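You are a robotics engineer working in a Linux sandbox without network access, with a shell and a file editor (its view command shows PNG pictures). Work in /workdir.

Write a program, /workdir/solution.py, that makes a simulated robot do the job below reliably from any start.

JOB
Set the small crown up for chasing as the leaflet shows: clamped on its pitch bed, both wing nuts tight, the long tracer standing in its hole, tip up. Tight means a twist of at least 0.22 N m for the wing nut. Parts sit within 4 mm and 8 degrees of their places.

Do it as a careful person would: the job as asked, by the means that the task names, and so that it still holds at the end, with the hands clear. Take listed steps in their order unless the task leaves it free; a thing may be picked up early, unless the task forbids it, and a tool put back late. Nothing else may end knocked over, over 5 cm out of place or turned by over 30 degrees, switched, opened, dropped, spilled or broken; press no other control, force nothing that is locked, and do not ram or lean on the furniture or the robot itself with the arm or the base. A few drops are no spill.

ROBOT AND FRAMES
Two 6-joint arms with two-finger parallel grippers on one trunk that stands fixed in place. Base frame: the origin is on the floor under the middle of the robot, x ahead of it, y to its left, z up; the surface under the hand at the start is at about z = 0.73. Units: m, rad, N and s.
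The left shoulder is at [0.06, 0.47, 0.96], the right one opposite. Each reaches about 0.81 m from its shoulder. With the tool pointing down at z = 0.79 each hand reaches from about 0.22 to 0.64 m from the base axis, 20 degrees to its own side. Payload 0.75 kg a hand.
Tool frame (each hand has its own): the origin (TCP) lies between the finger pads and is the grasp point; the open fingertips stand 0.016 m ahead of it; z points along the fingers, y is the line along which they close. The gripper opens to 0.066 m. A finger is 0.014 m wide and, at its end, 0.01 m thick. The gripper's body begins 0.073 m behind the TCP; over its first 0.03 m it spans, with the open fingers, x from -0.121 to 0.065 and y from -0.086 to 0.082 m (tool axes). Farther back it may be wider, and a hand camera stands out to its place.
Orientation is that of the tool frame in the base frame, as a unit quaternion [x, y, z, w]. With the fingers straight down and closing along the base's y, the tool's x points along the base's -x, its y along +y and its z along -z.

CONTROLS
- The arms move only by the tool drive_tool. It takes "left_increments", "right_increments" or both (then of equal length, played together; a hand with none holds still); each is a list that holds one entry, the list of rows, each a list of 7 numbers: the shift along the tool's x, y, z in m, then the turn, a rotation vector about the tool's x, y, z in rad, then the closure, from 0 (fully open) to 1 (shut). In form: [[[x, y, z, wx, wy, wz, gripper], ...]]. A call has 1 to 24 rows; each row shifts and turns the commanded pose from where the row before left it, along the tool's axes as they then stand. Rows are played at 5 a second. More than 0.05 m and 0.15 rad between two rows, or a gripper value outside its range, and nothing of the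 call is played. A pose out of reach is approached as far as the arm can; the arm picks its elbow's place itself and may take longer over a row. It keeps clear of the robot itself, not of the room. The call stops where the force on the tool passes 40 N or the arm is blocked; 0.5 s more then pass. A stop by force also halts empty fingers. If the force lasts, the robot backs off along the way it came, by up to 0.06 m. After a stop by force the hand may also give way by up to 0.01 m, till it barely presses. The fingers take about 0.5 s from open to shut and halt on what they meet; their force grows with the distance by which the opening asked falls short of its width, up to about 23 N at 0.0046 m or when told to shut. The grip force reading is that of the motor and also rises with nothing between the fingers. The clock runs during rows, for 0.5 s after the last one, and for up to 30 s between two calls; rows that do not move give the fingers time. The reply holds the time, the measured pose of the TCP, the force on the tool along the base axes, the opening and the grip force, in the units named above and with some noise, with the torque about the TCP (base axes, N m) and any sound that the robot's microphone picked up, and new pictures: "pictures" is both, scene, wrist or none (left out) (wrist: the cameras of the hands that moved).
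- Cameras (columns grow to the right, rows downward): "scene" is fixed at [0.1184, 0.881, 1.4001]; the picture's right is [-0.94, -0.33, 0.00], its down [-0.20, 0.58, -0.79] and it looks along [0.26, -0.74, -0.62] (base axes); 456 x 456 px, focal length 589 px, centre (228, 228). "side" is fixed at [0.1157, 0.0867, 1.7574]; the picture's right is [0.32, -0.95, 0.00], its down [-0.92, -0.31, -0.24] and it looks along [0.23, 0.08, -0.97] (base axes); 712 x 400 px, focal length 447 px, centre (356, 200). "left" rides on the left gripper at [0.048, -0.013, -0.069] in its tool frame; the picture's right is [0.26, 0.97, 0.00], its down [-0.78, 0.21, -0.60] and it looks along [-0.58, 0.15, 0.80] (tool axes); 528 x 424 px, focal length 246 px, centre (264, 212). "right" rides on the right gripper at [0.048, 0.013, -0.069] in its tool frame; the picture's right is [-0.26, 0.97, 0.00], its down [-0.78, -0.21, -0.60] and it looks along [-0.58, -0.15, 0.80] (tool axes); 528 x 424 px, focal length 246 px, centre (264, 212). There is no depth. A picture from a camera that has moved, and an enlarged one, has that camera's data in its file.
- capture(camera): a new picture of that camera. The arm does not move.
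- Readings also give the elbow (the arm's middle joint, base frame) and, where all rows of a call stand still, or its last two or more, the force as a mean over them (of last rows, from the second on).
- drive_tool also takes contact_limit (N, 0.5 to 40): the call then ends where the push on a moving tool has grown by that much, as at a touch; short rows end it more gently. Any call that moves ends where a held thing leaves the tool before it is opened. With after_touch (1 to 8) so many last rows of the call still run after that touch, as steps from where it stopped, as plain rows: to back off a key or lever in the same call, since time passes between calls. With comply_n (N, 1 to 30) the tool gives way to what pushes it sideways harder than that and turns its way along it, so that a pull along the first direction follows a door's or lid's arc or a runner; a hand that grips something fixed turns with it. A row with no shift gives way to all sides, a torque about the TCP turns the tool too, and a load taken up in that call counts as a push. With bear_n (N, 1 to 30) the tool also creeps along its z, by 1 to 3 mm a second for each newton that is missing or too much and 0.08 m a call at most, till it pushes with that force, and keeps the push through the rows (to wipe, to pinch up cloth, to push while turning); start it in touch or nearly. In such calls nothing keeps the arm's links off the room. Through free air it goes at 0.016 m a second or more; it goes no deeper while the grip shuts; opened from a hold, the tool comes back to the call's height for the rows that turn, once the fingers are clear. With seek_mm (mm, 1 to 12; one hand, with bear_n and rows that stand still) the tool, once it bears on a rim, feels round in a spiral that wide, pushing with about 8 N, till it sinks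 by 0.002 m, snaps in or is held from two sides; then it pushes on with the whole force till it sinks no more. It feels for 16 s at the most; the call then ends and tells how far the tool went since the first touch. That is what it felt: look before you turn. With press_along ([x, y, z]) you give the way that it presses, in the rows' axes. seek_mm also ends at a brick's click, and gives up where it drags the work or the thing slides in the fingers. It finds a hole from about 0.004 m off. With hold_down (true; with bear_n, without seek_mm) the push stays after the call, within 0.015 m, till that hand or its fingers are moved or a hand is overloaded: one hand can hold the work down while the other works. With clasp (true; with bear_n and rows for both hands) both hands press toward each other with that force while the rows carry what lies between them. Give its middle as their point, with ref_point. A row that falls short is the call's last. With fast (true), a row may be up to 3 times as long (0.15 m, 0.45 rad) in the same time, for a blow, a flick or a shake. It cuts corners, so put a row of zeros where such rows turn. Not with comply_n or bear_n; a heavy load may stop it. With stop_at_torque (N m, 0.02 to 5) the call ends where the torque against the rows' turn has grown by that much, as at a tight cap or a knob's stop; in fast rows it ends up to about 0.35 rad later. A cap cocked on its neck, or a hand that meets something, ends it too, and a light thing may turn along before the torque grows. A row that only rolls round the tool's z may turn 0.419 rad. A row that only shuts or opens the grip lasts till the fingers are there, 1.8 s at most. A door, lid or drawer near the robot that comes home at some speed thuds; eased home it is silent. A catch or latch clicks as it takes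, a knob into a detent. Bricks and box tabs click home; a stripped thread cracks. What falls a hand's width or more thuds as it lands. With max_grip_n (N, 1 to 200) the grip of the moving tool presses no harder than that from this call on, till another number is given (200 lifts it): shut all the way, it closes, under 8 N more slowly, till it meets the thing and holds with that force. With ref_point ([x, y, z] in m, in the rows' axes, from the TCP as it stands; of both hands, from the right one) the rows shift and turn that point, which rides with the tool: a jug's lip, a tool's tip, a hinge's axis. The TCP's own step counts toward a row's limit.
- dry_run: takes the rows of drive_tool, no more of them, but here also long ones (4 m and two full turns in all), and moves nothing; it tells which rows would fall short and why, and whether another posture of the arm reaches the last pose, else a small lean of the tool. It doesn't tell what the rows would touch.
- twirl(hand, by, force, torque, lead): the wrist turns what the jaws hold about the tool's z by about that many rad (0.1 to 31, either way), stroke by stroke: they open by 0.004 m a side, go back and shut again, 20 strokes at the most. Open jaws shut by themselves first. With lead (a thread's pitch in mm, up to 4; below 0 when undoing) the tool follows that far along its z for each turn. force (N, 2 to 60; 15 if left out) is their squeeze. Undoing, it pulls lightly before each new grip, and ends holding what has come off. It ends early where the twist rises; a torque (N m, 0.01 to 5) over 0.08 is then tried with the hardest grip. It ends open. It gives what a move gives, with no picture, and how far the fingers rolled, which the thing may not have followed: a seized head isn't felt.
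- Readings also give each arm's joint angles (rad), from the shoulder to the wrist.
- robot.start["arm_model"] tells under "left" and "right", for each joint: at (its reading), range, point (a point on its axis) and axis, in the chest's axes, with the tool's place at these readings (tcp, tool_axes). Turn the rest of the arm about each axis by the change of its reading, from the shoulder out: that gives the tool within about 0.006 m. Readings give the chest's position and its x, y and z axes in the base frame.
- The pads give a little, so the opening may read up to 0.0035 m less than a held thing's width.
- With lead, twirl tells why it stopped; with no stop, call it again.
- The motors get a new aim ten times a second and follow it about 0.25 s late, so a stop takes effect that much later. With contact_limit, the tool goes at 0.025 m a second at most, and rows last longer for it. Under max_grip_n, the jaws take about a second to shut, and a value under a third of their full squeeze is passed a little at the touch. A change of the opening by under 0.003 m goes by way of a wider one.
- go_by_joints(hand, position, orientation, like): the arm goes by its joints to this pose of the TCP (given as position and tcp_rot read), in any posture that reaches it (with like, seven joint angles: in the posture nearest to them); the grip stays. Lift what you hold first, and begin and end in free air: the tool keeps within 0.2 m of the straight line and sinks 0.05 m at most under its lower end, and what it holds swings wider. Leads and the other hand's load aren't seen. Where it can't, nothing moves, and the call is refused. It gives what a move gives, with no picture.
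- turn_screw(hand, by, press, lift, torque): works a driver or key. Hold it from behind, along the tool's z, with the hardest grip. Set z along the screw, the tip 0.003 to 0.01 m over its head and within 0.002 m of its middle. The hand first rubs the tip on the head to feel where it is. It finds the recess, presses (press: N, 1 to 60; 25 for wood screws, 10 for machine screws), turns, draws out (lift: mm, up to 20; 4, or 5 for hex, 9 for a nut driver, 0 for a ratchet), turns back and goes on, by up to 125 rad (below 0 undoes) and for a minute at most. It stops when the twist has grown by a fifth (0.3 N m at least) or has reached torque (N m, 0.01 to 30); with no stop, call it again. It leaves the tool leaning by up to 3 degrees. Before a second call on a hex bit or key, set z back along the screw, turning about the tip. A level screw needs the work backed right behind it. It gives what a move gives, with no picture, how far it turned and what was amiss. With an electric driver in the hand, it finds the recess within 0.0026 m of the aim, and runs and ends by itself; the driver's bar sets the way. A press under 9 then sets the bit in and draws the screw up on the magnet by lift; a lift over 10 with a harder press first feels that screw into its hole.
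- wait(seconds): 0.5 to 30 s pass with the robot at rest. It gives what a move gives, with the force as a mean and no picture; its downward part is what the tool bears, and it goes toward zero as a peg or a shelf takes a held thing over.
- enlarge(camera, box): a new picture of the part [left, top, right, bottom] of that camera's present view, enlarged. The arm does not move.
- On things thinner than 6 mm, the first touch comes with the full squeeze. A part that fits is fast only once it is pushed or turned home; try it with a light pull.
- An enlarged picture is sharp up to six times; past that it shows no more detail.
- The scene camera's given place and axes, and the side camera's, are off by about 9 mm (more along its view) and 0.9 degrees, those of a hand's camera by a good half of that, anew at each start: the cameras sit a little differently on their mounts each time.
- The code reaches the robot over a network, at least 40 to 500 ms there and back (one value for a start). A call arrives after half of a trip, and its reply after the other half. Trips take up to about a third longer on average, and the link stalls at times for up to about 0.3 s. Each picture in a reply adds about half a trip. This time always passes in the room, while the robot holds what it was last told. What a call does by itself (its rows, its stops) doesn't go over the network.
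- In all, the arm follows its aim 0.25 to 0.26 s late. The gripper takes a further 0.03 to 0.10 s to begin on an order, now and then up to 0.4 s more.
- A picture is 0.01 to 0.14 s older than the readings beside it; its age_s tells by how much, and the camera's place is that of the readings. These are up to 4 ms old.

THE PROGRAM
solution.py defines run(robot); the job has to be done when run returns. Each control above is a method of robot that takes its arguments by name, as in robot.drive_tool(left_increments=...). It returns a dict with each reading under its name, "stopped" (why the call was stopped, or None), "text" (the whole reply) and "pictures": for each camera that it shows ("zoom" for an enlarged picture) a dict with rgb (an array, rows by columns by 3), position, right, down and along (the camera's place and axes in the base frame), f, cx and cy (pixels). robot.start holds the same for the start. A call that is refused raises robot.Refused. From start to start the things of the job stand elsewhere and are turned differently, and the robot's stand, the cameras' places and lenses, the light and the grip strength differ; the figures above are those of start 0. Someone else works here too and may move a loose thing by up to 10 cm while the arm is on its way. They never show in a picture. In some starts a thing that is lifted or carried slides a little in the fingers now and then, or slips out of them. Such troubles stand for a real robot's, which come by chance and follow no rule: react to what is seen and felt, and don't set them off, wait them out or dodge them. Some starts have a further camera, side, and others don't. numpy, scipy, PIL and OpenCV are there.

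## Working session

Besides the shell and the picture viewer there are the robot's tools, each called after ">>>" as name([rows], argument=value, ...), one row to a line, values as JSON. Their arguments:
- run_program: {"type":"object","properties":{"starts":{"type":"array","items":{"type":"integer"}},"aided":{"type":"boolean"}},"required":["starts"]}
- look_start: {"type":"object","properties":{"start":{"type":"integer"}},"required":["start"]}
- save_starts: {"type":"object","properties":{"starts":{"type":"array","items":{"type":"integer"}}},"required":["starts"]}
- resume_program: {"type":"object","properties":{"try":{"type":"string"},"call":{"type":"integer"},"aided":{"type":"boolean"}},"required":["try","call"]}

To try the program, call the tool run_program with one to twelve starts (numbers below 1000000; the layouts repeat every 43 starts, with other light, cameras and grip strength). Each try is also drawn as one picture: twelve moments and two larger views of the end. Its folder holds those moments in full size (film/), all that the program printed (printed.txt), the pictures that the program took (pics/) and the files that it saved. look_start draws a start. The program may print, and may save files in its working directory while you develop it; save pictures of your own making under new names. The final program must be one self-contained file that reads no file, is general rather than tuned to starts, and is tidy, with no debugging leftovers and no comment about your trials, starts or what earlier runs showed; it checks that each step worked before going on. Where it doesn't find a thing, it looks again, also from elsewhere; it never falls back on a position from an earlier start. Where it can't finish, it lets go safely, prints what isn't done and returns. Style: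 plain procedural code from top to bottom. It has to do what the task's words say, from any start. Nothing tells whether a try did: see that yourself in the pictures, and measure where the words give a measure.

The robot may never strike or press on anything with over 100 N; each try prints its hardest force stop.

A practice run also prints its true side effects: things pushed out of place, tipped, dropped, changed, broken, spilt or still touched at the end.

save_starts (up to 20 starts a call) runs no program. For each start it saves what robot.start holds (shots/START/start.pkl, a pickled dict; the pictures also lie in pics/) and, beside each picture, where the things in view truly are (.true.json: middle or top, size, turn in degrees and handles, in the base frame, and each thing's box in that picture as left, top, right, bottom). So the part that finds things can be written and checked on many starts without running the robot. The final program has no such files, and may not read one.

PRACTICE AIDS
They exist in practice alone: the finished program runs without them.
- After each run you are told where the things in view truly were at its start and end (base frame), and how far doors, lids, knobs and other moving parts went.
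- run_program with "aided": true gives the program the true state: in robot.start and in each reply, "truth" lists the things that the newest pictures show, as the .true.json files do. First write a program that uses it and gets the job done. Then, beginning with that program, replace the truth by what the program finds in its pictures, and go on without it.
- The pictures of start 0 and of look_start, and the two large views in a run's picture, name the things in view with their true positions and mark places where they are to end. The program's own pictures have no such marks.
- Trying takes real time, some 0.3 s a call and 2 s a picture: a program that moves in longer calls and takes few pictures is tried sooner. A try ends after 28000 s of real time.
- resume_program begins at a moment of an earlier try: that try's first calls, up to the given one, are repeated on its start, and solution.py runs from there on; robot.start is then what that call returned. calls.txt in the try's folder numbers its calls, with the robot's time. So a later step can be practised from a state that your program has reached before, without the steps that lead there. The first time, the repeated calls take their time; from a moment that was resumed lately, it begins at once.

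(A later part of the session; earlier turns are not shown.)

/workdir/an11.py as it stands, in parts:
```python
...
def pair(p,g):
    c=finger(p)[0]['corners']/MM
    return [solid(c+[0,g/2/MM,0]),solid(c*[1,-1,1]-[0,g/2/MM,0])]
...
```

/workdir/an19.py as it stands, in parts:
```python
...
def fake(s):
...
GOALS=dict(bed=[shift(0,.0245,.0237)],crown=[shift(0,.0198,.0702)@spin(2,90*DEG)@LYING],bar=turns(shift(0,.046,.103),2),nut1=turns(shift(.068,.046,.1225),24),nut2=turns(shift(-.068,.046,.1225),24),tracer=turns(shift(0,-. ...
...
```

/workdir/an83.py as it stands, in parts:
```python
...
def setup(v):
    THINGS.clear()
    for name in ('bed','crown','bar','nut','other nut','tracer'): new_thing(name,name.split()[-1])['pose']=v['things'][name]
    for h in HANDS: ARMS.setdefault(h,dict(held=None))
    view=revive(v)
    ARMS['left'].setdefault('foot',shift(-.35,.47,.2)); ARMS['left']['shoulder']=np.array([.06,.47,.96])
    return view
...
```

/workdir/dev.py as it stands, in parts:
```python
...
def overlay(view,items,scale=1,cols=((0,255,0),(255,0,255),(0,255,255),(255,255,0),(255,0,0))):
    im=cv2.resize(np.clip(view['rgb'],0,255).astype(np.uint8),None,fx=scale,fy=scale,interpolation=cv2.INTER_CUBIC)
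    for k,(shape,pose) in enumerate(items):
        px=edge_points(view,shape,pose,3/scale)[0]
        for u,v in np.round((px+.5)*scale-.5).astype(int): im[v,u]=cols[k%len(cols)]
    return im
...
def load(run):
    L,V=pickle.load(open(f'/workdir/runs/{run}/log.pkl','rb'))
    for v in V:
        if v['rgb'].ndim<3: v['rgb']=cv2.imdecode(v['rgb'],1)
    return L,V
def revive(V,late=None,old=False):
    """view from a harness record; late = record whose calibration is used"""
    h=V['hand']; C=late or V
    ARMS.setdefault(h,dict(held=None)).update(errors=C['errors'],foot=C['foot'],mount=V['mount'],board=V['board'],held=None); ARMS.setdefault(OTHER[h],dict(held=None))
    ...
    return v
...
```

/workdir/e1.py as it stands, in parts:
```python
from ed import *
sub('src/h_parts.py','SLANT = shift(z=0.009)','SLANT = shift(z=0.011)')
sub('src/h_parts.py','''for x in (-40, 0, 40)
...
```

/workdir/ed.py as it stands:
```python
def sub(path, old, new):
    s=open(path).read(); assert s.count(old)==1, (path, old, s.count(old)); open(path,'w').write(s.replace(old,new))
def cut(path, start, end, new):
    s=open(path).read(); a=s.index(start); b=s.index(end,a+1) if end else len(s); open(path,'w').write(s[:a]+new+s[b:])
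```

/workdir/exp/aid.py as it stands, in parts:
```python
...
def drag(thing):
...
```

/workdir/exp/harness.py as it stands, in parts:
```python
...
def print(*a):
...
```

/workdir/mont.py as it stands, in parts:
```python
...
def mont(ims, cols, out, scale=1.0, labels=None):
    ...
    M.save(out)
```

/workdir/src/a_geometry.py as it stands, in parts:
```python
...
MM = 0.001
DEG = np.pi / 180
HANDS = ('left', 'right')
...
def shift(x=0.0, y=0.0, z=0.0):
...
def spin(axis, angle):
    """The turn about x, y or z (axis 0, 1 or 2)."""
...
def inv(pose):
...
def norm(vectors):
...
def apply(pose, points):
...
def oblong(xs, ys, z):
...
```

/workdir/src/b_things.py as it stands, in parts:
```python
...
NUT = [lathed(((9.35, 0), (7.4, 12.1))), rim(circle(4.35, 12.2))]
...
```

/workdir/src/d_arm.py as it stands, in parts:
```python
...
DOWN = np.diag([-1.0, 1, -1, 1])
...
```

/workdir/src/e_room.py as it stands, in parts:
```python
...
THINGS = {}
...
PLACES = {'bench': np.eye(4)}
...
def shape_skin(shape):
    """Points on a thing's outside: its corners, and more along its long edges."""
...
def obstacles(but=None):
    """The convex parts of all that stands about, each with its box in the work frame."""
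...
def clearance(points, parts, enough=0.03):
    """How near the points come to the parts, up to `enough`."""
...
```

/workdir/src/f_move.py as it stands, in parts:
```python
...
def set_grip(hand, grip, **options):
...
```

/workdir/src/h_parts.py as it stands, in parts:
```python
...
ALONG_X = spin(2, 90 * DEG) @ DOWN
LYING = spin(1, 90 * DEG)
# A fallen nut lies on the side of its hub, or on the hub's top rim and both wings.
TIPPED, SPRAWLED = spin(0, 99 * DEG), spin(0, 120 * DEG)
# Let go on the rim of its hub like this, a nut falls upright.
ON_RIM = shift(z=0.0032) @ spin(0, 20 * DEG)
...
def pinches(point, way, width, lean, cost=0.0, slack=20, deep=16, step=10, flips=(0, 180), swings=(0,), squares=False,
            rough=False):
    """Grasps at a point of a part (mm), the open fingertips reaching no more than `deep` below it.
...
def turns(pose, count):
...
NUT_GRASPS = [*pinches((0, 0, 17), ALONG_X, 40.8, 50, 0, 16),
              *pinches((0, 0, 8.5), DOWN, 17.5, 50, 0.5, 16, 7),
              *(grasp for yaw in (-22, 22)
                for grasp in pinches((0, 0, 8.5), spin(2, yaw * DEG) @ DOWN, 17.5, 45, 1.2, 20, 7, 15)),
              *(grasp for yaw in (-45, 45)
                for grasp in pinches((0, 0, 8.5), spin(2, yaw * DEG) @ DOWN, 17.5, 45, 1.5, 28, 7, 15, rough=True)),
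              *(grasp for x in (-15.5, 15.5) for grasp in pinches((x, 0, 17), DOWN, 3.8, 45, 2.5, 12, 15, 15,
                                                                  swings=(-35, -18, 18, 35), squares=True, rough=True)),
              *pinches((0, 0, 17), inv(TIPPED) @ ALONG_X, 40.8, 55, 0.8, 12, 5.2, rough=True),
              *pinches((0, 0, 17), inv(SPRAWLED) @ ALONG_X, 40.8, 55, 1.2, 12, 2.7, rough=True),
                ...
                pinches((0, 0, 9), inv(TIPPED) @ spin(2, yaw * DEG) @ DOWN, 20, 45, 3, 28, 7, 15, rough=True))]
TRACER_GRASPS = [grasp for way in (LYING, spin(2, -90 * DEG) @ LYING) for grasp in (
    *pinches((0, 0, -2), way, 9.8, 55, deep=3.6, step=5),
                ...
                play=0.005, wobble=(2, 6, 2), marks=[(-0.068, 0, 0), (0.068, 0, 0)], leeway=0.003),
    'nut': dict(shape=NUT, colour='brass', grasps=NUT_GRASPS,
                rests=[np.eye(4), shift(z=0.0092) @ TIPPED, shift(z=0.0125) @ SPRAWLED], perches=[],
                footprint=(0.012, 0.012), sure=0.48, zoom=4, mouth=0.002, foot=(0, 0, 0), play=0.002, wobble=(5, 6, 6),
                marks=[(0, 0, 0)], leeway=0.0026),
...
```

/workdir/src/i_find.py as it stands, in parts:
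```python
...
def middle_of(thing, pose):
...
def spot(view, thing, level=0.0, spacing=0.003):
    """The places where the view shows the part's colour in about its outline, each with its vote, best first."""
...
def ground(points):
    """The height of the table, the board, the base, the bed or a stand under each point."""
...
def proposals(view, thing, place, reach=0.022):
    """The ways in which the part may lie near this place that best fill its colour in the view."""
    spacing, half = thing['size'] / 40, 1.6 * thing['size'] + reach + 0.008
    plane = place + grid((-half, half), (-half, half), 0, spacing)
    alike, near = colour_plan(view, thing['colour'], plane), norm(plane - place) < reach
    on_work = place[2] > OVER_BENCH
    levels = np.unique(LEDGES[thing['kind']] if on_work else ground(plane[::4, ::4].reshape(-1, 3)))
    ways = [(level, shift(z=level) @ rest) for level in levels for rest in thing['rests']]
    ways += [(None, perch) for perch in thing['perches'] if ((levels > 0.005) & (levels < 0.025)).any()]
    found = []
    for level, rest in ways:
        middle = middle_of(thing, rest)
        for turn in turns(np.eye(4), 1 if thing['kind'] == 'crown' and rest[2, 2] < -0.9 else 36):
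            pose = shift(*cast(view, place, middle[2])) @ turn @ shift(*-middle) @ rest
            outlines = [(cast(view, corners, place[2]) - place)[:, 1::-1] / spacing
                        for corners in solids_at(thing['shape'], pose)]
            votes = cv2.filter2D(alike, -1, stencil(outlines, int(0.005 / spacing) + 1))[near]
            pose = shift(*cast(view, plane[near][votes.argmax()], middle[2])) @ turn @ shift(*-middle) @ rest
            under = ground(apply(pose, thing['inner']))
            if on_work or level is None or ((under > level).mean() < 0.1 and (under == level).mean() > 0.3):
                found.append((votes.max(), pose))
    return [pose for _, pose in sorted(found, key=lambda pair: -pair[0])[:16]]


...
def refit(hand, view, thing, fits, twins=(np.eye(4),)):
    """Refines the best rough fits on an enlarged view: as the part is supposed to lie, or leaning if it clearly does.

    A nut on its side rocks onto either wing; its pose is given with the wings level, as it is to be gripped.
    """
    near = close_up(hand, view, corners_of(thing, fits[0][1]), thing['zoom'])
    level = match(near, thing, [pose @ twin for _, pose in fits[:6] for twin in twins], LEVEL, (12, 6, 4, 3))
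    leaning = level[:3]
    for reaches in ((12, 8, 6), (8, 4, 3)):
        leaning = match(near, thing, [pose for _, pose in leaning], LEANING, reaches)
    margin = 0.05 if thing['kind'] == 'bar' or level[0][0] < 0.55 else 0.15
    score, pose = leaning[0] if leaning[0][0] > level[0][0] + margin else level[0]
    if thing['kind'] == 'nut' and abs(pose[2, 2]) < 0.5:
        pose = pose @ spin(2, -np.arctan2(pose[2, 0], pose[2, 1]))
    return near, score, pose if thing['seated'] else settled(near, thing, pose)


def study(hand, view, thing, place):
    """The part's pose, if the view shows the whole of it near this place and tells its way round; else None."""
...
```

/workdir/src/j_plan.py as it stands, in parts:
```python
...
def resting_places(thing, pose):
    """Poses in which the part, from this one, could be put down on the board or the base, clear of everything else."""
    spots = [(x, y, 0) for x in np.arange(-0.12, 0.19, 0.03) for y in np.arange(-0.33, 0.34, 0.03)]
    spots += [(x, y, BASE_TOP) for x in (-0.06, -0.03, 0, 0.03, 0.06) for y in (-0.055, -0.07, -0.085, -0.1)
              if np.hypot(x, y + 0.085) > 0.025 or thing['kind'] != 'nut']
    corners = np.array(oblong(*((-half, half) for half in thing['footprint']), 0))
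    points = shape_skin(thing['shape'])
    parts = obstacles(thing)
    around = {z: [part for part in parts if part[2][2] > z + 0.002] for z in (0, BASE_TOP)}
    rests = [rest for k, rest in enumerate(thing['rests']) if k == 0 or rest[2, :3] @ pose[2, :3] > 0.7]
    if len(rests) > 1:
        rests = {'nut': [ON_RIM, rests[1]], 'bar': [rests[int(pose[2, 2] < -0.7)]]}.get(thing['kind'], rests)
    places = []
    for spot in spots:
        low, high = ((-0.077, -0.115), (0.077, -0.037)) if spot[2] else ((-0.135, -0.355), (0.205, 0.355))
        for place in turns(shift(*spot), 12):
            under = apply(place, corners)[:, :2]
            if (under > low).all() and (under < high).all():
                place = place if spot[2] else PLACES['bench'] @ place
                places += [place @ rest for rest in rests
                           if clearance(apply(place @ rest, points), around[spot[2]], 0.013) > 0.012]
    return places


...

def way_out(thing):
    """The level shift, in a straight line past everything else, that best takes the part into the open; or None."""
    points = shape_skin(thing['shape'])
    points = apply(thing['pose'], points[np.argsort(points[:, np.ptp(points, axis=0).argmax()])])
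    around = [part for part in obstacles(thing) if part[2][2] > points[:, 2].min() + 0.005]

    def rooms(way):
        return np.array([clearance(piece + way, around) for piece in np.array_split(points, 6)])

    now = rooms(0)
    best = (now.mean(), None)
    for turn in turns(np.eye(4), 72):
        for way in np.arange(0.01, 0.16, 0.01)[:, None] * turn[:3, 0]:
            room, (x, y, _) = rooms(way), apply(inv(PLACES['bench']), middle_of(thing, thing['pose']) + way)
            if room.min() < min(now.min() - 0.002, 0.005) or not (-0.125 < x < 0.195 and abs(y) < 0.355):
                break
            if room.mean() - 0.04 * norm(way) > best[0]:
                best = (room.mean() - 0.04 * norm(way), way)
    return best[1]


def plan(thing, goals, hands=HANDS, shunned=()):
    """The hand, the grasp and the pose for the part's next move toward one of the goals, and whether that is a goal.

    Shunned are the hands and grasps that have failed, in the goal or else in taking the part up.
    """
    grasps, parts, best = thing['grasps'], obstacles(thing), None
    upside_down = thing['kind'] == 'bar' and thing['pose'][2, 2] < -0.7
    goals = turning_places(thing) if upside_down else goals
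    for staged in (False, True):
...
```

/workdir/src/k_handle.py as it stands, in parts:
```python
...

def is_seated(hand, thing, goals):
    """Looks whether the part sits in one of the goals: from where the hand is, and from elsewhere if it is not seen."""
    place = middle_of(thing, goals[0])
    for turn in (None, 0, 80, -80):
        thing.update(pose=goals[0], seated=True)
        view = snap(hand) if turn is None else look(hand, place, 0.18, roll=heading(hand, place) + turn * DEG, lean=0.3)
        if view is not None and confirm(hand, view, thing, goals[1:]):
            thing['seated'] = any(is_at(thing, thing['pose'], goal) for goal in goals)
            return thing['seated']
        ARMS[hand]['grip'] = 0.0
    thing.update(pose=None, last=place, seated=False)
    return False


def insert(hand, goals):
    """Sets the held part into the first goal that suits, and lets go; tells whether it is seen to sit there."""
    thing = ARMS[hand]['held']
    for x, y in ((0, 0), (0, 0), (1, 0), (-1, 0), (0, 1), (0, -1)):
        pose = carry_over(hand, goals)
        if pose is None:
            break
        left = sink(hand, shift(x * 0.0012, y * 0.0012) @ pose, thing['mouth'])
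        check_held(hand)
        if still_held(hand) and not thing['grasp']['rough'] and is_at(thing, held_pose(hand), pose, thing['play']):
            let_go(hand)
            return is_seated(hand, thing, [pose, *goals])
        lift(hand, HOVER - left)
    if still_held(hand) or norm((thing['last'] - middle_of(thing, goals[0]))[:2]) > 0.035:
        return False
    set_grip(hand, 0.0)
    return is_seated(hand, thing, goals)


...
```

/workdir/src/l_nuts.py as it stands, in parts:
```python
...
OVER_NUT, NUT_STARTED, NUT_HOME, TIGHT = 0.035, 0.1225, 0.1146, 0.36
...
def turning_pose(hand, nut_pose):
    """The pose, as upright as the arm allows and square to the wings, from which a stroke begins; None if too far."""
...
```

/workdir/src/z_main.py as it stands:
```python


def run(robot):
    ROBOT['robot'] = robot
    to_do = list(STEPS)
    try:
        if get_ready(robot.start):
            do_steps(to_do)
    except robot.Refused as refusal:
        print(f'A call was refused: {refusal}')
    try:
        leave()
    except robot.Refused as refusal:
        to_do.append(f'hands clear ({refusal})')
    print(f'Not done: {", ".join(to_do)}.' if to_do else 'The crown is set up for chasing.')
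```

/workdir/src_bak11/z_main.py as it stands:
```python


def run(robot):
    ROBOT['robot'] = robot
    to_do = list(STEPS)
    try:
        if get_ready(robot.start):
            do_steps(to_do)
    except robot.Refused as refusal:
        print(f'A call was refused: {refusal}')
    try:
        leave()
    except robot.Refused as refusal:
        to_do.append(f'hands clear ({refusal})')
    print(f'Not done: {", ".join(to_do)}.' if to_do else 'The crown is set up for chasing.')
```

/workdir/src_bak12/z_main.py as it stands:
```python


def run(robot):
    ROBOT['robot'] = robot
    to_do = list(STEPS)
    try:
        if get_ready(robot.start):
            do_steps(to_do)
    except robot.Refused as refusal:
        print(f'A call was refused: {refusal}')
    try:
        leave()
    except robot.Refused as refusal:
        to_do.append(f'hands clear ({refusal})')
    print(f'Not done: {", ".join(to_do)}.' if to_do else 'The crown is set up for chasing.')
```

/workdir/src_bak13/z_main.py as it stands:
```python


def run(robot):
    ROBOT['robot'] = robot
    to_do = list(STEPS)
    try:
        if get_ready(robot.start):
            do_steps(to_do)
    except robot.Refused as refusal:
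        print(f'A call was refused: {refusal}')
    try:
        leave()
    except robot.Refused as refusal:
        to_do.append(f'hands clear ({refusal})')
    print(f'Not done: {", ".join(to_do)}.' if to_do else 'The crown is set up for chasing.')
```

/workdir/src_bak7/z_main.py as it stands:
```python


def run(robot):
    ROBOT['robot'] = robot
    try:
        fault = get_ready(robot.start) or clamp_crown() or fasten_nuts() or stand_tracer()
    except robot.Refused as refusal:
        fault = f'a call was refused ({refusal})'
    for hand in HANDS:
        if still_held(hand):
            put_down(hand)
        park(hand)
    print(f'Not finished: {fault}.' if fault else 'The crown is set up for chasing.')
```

```bash
cd /workdir; cat > e_.py <<'EOF'
from ed import *
sub('src/h_parts.py', '''# A fallen nut lies on the side of its hub, or on the hub's top rim and both wings.
TIPPED, SPRAWLED = spin(0, 99 * DEG), spin(0, 120 * DEG)
''', '''# A fallen nut lies on the side of its hub, on the hub's top rim and both wings, or on its wings alone.
FALLEN = [shift(z=z * MM) @ spin(0, angle * DEG) for z, angle in ((9.2, 99), (12.5, 120), (21.9, 180))]
''')
cut('src/h_parts.py', '''                                                                  swings=(-35, -18, 18, 35), squares=True, rough=True)),
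''', 'TRACER_GRASPS = ', '''                                                                  swings=(-35, -18, 18, 35), squares=True, rough=True))]
for fallen in FALLEN:
    level = inv(fallen) @ shift(*fallen[:3, 3])
    NUT_GRASPS += pinches((0, 0, 17), level @ ALONG_X, 40.8, 55, 0.8, 12, apply(fallen, (0, 0, 0.017))[2] / MM - 1.3,
                          rough=True)
    NUT_GRASPS += [grasp for yaw in range(-60, 61, 30) for grasp in
                   pinches((0, 0, 9), level @ spin(2, yaw * DEG) @ DOWN, 20, 45, 3, 28, 7, 15, rough=True)]
''')
sub('src/h_parts.py', '''    'nut': dict(shape=NUT, colour='brass', grasps=NUT_GRASPS,
                rests=[np.eye(4), shift(z=0.0092) @ TIPPED, shift(z=0.0125) @ SPRAWLED], perches=[],
''', '''    'nut': dict(shape=NUT, colour='brass', grasps=NUT_GRASPS, rests=[np.eye(4), *FALLEN], perches=[],
''')
sub('src/j_plan.py', "{'nut': [ON_RIM, rests[1]],", "{'nut': [ON_RIM, FALLEN[0]],")
sub('src/j_plan.py', '''    spots = [(x, y, 0) for x in np.arange(-0.12, 0.19, 0.03) for y in np.arange(-0.33, 0.34, 0.03)]
''', '''    step = 0.06 if thing['kind'] == 'nut' else 0.03
    spots = [(x, y, 0) for x in np.arange(-0.12, 0.19, step) for y in np.arange(-0.33, 0.34, step)]
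''')
cut('src/j_plan.py', 'def way_out(', 'def plan(', '''def way_out(thing):
    """The level shift, in a straight line past everything else, that best takes the part into the open; or None."""
    points, middle = shape_skin(thing['shape']), middle_of(thing, thing['pose'])
    points = apply(thing['pose'], points[np.argsort(points[:, np.ptp(points, axis=0).argmax()])])
    around = [part for part in obstacles(thing) if part[2][2] > points[:, 2].min() + 0.005]
    patch = middle + np.array(oblong((-0.012, 0.012), (-0.012, 0.012), 0))
    least, best = min(clearance(points, around) - 0.002, 0.005), (-np.inf, None)
    for turn in turns(np.eye(4), 72):
        for way in np.arange(0.01, 0.16, 0.01)[:, None] * turn[:3, 0]:
            rooms = [clearance(piece + way, around) for piece in np.array_split(points, 6)]
            x, y, _ = apply(inv(PLACES['bench']), middle + way)
            if min(rooms) < least or not (-0.125 < x < 0.195 and abs(y) < 0.355):
                break
            headroom = clearance(middle + way + [(0, 0, 0.085)], around, 0.11)
            fall = ground(patch).max() - ground(patch + way).min()
            worth = np.mean(rooms) + 0.4 * headroom - 0.04 * norm(way) - 0.5 * fall
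            if worth > best[0] and norm(way) > 0.015:
                best = (worth, way)
    return best[1]


''')
sub('src/i_find.py', '''    found = []
    for level, rest in ways:
        middle = middle_of(thing, rest)
''', '''    found = []
    for level, rest in ways:
        middle, fitting = middle_of(thing, rest), []
''')
sub('src/i_find.py', '''                found.append((votes.max(), pose))
    return [pose for _, pose in sorted(found, key=lambda pair: -pair[0])[:16]]
''', '''                fitting.append((votes.max(), pose))
        ranked = sorted(fitting, key=lambda pair: -pair[0])
        found += [(rank < 3, vote, pose) for rank, (vote, pose) in enumerate(ranked)]
    found.sort(key=lambda entry: -entry[1])
    return [pose for rank, (leading, _, pose) in enumerate(found) if leading or rank < 16]
''')
sub('src/i_find.py', "for _, pose in fits[:6] for twin", "for _, pose in fits[:10] for twin")
sub('src/k_handle.py', '''def is_seated(hand, thing, goals):
    """Looks whether the part sits in one of the goals: from where the hand is, and from elsewhere if it is not seen."""
    place = middle_of(thing, goals[0])
    for turn in (None, 0, 80, -80):''', '''def is_seated(hand, thing, goals, sides=(None, 0, 80, -80)):
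    """Looks whether the part sits in one of the goals, from the first of these sides that shows it (None: from here)."""
    place = middle_of(thing, goals[0])
    for turn in sides:''')
sub('src/k_handle.py', '''    set_grip(hand, 0.0)
    return is_seated(hand, thing, goals)
''', '''    set_grip(hand, 0.0)
    return all(is_seated(hand, thing, goals, sides) for sides in ((None, 0), (80, -80)))
''')
EOF
python3 e_.py; cat > an84.py <<'EOF'
from an83 import *
import time
for run in sys.argv[1:]:
    L,V=load(run); txt=run+':'; c=[u for v in V for u in v['truth'] or [] if u['name']=='chasing clamp'][0]['centre']; t0=time.time(); n=0
    for k,v in enumerate(V):
        if not any(t in ('study nut','study other nut') for t in v.get('tags',[])) or v['f']<300: continue
        name=[t for t in v['tags'] if 'nut' in t][0][6:]
        view=setup(V[k-1]); near=revive(v); th=THINGS[name]; th['pose']=None
        dev.close_up=lambda *a:near
        m=middle_of(th,v['fit'][1]); 
        if m[2]>.08 or n>9: continue
        sp=sorted(spot(view,th),key=lambda s:norm(s[1]-m))
        if not sp: txt+=' nospot'; continue
        S.clear(); p=study(v['hand'],view,th,sp[0][1]); n+=1
        tt=min([t for t in v['truth'] if t['name']=='wing nut'],key=lambda t:norm(np.array(t['centre'][:2])-c[:2]-m[:2]),default={})
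        err='' if p is None else ' %.0f'%(norm(middle_of(th,p)-(np.array(tt['centre'])-[c[0],c[1],.745]))*1e3)
        txt+=' [%s|%s%s]'%(None if p is None else 't%d'%(np.arccos(p[2,2])/DEG),tt.get('tilt'),err)
    print(txt,'%.1fs each'%((time.time()-t0)/max(n,1)),flush=True)
EOF
export OMP_NUM_THREADS=1; (timeout 500 python3 an84.py 060_start18{4,5,6,8,9} > o1.txt 2>&1 &  timeout 500 python3 an84.py 060_start19{0,1,2,3,4} > o2.txt 2>&1; wait); cat o1.txt o2.txt
```

```text
060_start184: [t0|0 2] [t0|0 1] [t179|180 2] [t179|180 1] [t179|180 2] [t179|180 2] [t179|180 1] [t179|180 2] [t179|180 2] [t179|180 1] 8.3s each
060_start185: [t0|0 2] [t0|0 1] [t0|0 1] [t99|98 1] [t98|98 1] [t98|98 2] [t99|98 1] [t99|98 1] [t0|0 1] 9.0s each
060_start186: [t0|0 0] [t0|0 1] [t0|0 1] [t0|0 1] [t0|0 1] 8.0s each
060_start188: [t0|0 1] [t0|0 1] [t0|0 1] [t0|0 1] [t0|0 1] 8.0s each
060_start189: [t0|0 2] [t0|0 2] [t119|120 2] [t119|120 2] 8.1s each
060_start190: [t100|98 1] [t0|0 1] [t0|0 1] [t0|0 1] [t98|98 2] [t0|0 0] 10.3s each
060_start191: [t98|98 1] [t0|0 1] [t0|0 0] [t97|98 1] [t0|0 1] 7.9s each
060_start192: [t0|0 1] [t0|0 1] [t98|98 1] [t98|98 1] [t98|98 1] [None|98] [t98|98 1] [None|98] [None|98] [None|98] 9.2s each
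060_start193: [t0|0 2] [t0|0 2] [t0|0 1] [None|0] [None|0] 7.9s each
060_start194: [t0|0 2] [t0|0 1] 9.7s each
```

```bash
cd /workdir; cat > an87.py <<'EOF'
from an83 import *
import cProfile,pstats
L,V=load('060_start192'); ims=[]
for n in (327,348,351,354):
    k=max(i for i,v in enumerate(V) if v['n']<=n); v=V[k]
    view=setup(V[k-1]); near=revive(v); th=THINGS['other nut']; th['pose']=None
    dev.close_up=lambda *a:near
    pr=cProfile.Profile(); pr.enable()
    m=middle_of(th,v['fit'][1]); sp=sorted(spot(view,th),key=lambda s:norm(s[1]-m)); S.clear()
    p=study(v['hand'],view,th,sp[0][1]); pr.disable()
    print(n,sp[0],[('%.2f'%s,(q[:3,3]*1e3).round().astype(int).tolist(),int(np.arccos(q[2,2])/DEG)) for s,q in S['all'][0][:4]],len(S['all'][0]))
    print('    high',[('%.2f'%s,(q[:3,3]*1e3).round().astype(int).tolist(),int(np.arccos(q[2,2])/DEG)) for s,q in S['all'][0] if q[2,3]>.03][:4])
    ims+=[overlay(view,[]),overlay(near,[(NUT,S['all'][-1][0][1])])]
pstats.Stats(pr).sort_stats('cumtime').print_stats(12)
mont([cv2.resize(i,(528,424)) for i in ims],4,'pics/m.png',.75)
EOF
OMP_NUM_THREADS=1 python3 an87.py | cut -c1-200 | grep -v '^$'
```

```text
327 (np.float64(0.7155935168266296), array([ 0.086, -0.037,  0.011])) [('0.50', [74, -36, 54], 179), ('0.47', [74, -37, 53], 179), ('0.46', [73, -36, 53], 179), ('0.46', [71, -46, 41], 99)] 25
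    high [('0.50', [74, -36, 54], 179), ('0.47', [74, -37, 53], 179), ('0.46', [73, -36, 53], 179), ('0.46', [71, -46, 41], 99)]
348 (np.float64(0.6827622056007385), array([ 0.092, -0.043,  0.011])) [('0.49', [77, -38, 53], 179), ('0.46', [90, -51, 12], 119), ('0.44', [74, -49, 41], 98), ('0.43', [80, -51, 41], 98)] 27
    high [('0.49', [77, -38, 53], 179), ('0.44', [74, -49, 41], 98), ('0.43', [80, -51, 41], 98), ('0.41', [82, -42, 32], 0)]
351 (np.float64(0.6348671913146973), array([ 0.089, -0.034,  0.011])) [('0.45', [96, -35, 9], 98), ('0.44', [95, -37, 13], 120), ('0.43', [80, -43, 54], 179), ('0.43', [78, -40, 32], 0)] 25
    high [('0.43', [80, -43, 54], 179), ('0.43', [78, -40, 32], 0), ('0.42', [79, -44, 53], 179), ('0.40', [76, -48, 41], 99)]
354 (np.float64(0.7059187889099121), array([ 0.08 , -0.055,  0.011])) [('0.42', [78, -44, 32], 0), ('0.42', [77, -44, 32], 0), ('0.41', [75, -36, 53], 179), ('0.41', [74, -48, 44], 119)] 26
    high [('0.42', [78, -44, 32], 0), ('0.42', [77, -44, 32], 0), ('0.41', [75, -36, 53], 179), ('0.41', [74, -48, 44], 119)]
         450296 function calls in 10.115 seconds
   Ordered by: cumulative time
   List reduced from 209 to 12 due to restriction <12>
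   ncalls  tottime  percall  cumtime  percall filename:lineno(function)
        1    0.000    0.000    8.396    8.396 /workdir/src/i_find.py:225(study)
      528    7.900    0.015    7.900    0.015 {filter2D}
        1    0.187    0.187    7.261    7.261 /workdir/src/i_find.py:103(proposals)
        1    0.024    0.024    1.718    1.718 /workdir/src/i_find.py:65(spot)
        4    0.000    0.000    1.131    0.283 /workdir/an83.py:12(m2)
        4    0.001    0.000    1.131    0.283 /workdir/src/i_find.py:137(match)
       42    0.061    0.001    0.862    0.021 /workdir/src/c_fit.py:56(fit)
     1561    0.466    0.000    0.740    0.000 /workdir/src/a_geometry.py:116(behind)
      178    0.024    0.000    0.707    0.004 /workdir/src/c_fit.py:24(in_sight)
      136    0.008    0.000    0.648    0.005 /workdir/src/c_fit.py:33(edge_points)
        1    0.000    0.000    0.591    0.591 /workdir/src/i_find.py:208(refit)
      433    0.078    0.000    0.332    0.001 /workdir/src/i_find.py:91(ground)
```

View /workdir/pics/m.png

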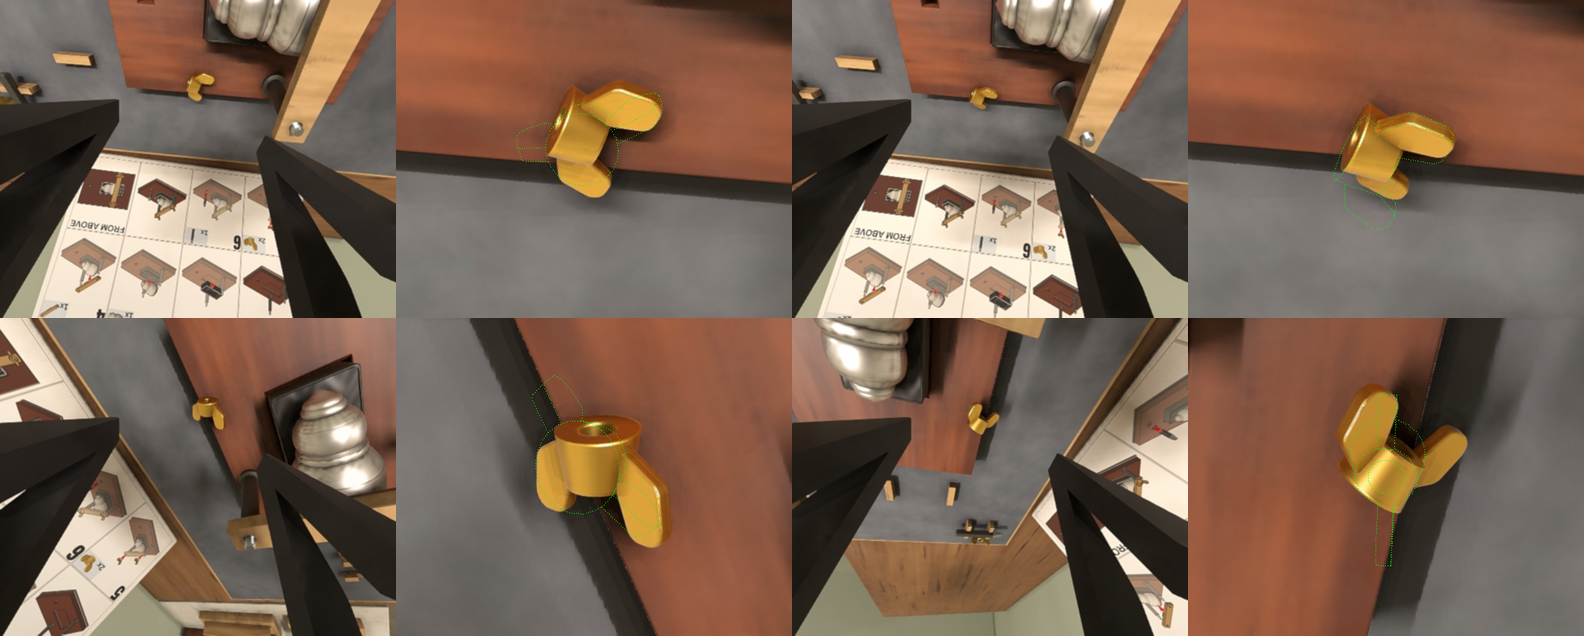

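```bash
cd /workdir; cat > an88.py <<'EOF'
from an19 import *
import dev
seed=int(sys.argv[1]); rng=np.random.default_rng(seed)
def drag_ok(t):
    dev.approach=lambda *a:False
    return drag(t)
for s in map(int,sys.argv[2:]):
    c=fake(s); t=THINGS['nut1']
    for n in ('bed','crown','bar'): THINGS[n].update(pose=GOALS[n][0],seated=True)
    while True:
        x,y=rng.uniform(-.13,.2),rng.uniform(-.2,.15); k=rng.integers(0,4)
        g=ground(np.array([x,y,0])+np.array(oblong((-.015,.015),(-.015,.015),0)))
        pose=shift(x,y,g[0])@spin(2,rng.uniform(0,7))@t['rests'][k]
        if np.ptp(g)==0 and g[0]<.04 and clearance(apply(shift(z=.002)@pose,shape_skin(NUT)),obstacles(t))>0: break
    t['pose']=pose; txt='%d %s rest%d %s'%(s,c[:2],k,(pose[:3,3]*1e3).round()); t0=time.time()
    hands=[h for h in HANDS if turning_pose(h,shift(.068,.046,NUT_HOME)) is not None]
    for k in range(7):
        p=plan(t,GOALS['nut1'],hands)
        if p is None:
            w=way_out(t)
            if not drag_ok(t): txt+=' STUCK %s'%(w if w is None else (w*1e3).round()); break
            t['pose']=shift(*w)@t['pose']; m=middle_of(t,t['pose']); dz=ground(m[None])[0]-ground((m-w)[None])[0]; t['pose']=shift(z=dz)@t['pose']
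            txt+=' | drag %s'%(np.r_[w[:2],dz]*1e3).round(); continue
        G=t['grasps'][p['grasp']]
        txt+=' | %s w%d%s t%d'%(p['hand'][0],G['width']*1e3,'R'*G['rough'],np.arccos(p['pose'][2,2])/DEG)
        t['pose']=p['pose']
        if p['last']: txt+=' DONE'; break
        if .5<p['pose'][2,2]<.99: t['pose']=p['pose']@inv(ON_RIM)
    print(txt,'%.0fs'%(time.time()-t0),flush=True)
EOF
export OMP_NUM_THREADS=1; (timeout 560 python3 an88.py 1 $(seq 0 21) > o1.txt 2>&1 &  timeout 560 python3 an88.py 2 $(seq 22 42) > o2.txt 2>&1; wait); cat o1.txt o2.txt
```

```text
0 [0.367, 0.202] rest0 [-27. -52.  32.] | l w40 t0 DONE 0s
1 [0.367, 0.102] rest0 [ 48. -85.  32.] | l w40 t0 DONE 0s
2 [0.367, 0.002] rest3 [109. -11.  22.] | drag [70.  0.  0.] | drag [ 0. 20.  0.] | drag [ 0. 20.  0.] | drag [ 0. 20.  0.] | drag [ 0. 20.  0.] | drag [ 0. 20.  0.] | drag [-26. 148.   0.] 71s
3 [0.417, 0.052] rest2 [ 173. -186.   12.] STUCK [ 12. 139.   0.] 13s
4 [0.367, 0.002] rest2 [-109.   24.   12.] STUCK [-12. -69.   0.] 16s
5 [0.417, 0.002] rest3 [140.  39.  22.] STUCK [39.  7.  0.] 11s
6 [0.417, 0.052] rest3 [ 135. -133.   22.] | drag [ 45. -21.   0.] | drag [ -3. -20.   0.] | drag [ 3. 20.  0.] | drag [ -3. -20.   0.] | drag [ 3. 20.  0.] | drag [ -3. -20.   0.] | drag [ 3. 20.  0.] 76s
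7 [0.367, 0.002] rest3 [152. 101.  22.] | drag [  0. 130.   0.] | drag [ 7. 19.  0.] | drag [ 0. 20.  0.] | drag [ 0. 20.  0.] | drag [ 0. 20.  0.] | drag [-3. 20.  0.] | drag [-20.   0.   0.] 112s
8 [0.417, 0.002] rest3 [108.  92.  22.] | drag [  0. 140.   0.] | drag [20.  0.  0.] | drag [20.  0.  0.] | drag [11. 16.  0.] | drag [ 0. 20.  0.] | drag [ 0. 20.  0.] | drag [ 0. 20.  0.] 74s
9 [0.417, -0.048] rest1 [173.  89.   9.] | l w20R t99 | l w40R t19 | l w40 t0 DONE 20s
10 [0.367, 0.002] rest3 [-49.  69.  54.] STUCK [  0. 120.   0.] 6s
11 [0.417, 0.052] rest3 [ 144. -178.   22.] | drag [35. 20.  0.] | drag [ 0. 20.  0.] | drag [ 0. 20.  0.] | drag [ 0. 20.  0.] | drag [ 0. 20.  0.] | drag [ 0. 20.  0.] | drag [ 0. 20.  0.] 61s
12 [0.417, 0.052] rest3 [ -6. -89.  54.] | drag [ -7. -19.   0.] | r w20R t99 | l w40R t19 | l w40 t0 DONE 20s
13 [0.417, 0.002] rest0 [   9. -163.    0.] | r w17 t0 | l w40 t0 DONE 5s
14 [0.367, 0.202] rest2 [156.  21.  12.] | l w40R t99 | l w40R t19 | l w40 t0 DONE 24s
15 [0.417, -0.048] rest0 [-45.  67.  32.] STUCK [ -13. -149.    0.] 17s
16 [0.467, 0.102] rest2 [ -6. -53.  44.] | drag [ 25. -54.   0.] | l w40R t19 | l w40 t0 DONE 28s
22 [0.417, 0.052] rest1 [-44. -96.  41.] | r w40R t19 | l w40 t0 DONE 7s
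23 [0.367, -0.098] rest0 [-112. -104.    0.] | r w17 t0 DONE 0s
24 [0.467, 0.102] rest3 [175. -35.  22.] STUCK [ 5. 19.  0.] 11s
25 [0.417, -0.048] rest3 [ -95. -163.   22.] | drag [  -0. -150.    0.] | drag [-19.  -7.   0.] | drag [20.  0.  0.] | drag [20.  0.  0.] | drag [20.  0.  0.] | drag [20.  0.  0.] | drag [-20.   0.   0.] 77s
26 [0.367, 0.002] rest0 [144. -26.   0.] | r w40 t0 DONE 0s
27 [0.367, 0.002] rest2 [-117.   46.   12.] | drag [  0. 150.   0.] | drag [-7. 19.  0.] | drag [ 0. 20.  0.] | drag [ 0. 20.  0.] | drag [ 0. 20.  0.] | drag [ 0. 20.  0.] | drag [ 0. 20.  0.] 115s
28 [0.367, 0.002] rest1 [146. -65.   9.] | r w20R t99 | r w40R t19 | l w40 t0 DONE 19s
29 [0.367, 0.052] rest3 [ -93. -193.   22.] | drag [  11. -130.    0.] | drag [20.  0.  0.] | drag [20.  0.  0.] | drag [-20.   2.   0.] | drag [20.  0.  0.] | drag [-20.   0.   0.] | drag [20.  0.  0.] 95s
30 [0.417, -0.048] rest1 [-126.  -96.    9.] | r w40R t99 | r w40R t19 | r w40 t0 DONE 18s
31 [0.417, 0.102] rest0 [ -94. -180.    0.] | l w40 t0 DONE 0s
32 [0.417, -0.048] rest0 [ 17. -89.  32.] | r w40 t0 DONE 0s
33 [0.367, -0.048] rest2 [ 187. -179.   12.] | r w40R t99 | r w40R t19 | r w40 t0 DONE 12s
34 [0.367, -0.098] rest0 [ 124. -178.    0.] | r w40 t0 DONE 0s
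35 [0.417, -0.098] rest3 [ 132. -182.   22.] | drag [47. 17.  0.] | drag [ 0. 20.  0.] | drag [ 0. 20.  0.] | drag [ 0. 20.  0.] | drag [ 0. 20.  0.] | drag [ 0. 20.  0.] | drag [ 0. 20.  0.] 61s
36 [0.367, 0.002] rest3 [192.  12.  22.] | drag [-12. -69.   0.] | drag [ -0. -30.   0.] | drag [ -0. -20.   0.] | drag [ 0. 20.  0.] | drag [ -0. -20.   0.] | drag [ 0. 20.  0.] | drag [ -0. -20.   0.] 59s
37 [0.467, 0.052] rest2 [-115.  109.   12.] | l w40R t99 | l w40R t19 | l w40 t0 DONE 16s
38 [0.367, 0.002] rest2 [-66.  -8.  44.] | drag [  38. -103.    0.] | r w40R t99 | r w40R t19 | l w40 t0 DONE 38s
39 [0.417, -0.098] rest0 [ -95. -199.    0.] | r w40 t0 DONE 0s
40 [0.417, 0.002] rest0 [ 140. -159.    0.] | r w40 t0 | l w40 t0 DONE 4s
```

```bash
cd /workdir; ls; ls src exp; wc -l src/*.py; cat build.sh
```

```text
an1.py
an10.py
an11.py
an12.py
an13.py
an14.py
an15.py
an16.py
an17.py
an18.py
an19.py
an2.py
an20.py
an21.py
an22.py
an23.py
an24.py
an25.py
an26.py
an27.py
an28.py
an29.py
an3.py
an30.py
an31.py
an32.py
an33.py
an34.py
an35.py
an36.py
an37.py
an38.py
an39.py
an4.py
an40.py
an41.py
an42.py
an43.py
an44.py
an45.py
an46.py
an47.py
an48.py
an49.py
an5.py
an50.py
an51.py
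an52.py
an53.py
an54.py
an55.py
an56.py
an57.py
an58.py
an59.py
an6.py
an60.py
an61.py
an62.py
an63.py
an64.py
an65.py
an66.py
an67.py
an68.py
an69.py
an7.py
an70.py
an71.py
an72.py
an73.py
an74.py
an75.py
an76.py
an77.py
an78.py
an79.py
an8.py
an80.py
an81.py
an82.py
an83.py
an84.py
an85.py
an86.py
an87.py
an88.py
an9.py
ba.py
bad1.pkl
build.sh
cams.pkl
col.pkl
cs.pkl
dev.py
devlib.py
e1.py
e_.py
ed.py
exp
exp1.py
exp2.py
final_v1.py
fit0.py
kin.py
mont.py
o.txt
o1.txt
o2.txt
pics
plan_a.txt
plan_b.txt
plot.py
refine.py
rep.sh
runs
shots
solution.py
src
src_bak10
src_bak11
src_bak12
src_bak13
src_bak5
src_bak6
src_bak7
src_bak8
src_bak9
start0
tab.py
tab2.py
vis0.py
vw.py
exp:
aid.py
drag.py
drop.py
e1.py
e10.py
e11.py
e12.py
e13.py
e14.py
e15.py
e16.py
e17.py
e2.py
e20.py
e21.py
e3.py
e4.py
e40.py
e5.py
e6.py
e7.py
e8.py
e9.py
edge.py
flip.py
full.py
harness.py
ledge.py
part1.py
r165.py
r80.py
second.py

src:
a_geometry.py
b_things.py
c_fit.py
d_arm.py
e_room.py
f_move.py
g_look.py
h_parts.py
i_find.py
j_plan.py
k_handle.py
l_nuts.py
y_job.py
z_main.py
   149 src/a_geometry.py
    38 src/b_things.py
    96 src/c_fit.py
   144 src/d_arm.py
    81 src/e_room.py
   249 src/f_move.py
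   200 src/g_look.py
   127 src/h_parts.py
   377 src/i_find.py
   174 src/j_plan.py
   289 src/k_handle.py
   116 src/l_nuts.py
    50 src/y_job.py
    15 src/z_main.py
  2105 total
#!/bin/bash
# usage: build.sh [main file]
cd /workdir; cat src/[a-y]_*.py ${@:-src/z_main.py} > solution.py
python3 -c "import ast;ast.parse(open('solution.py').read())" && wc -l solution.py
```

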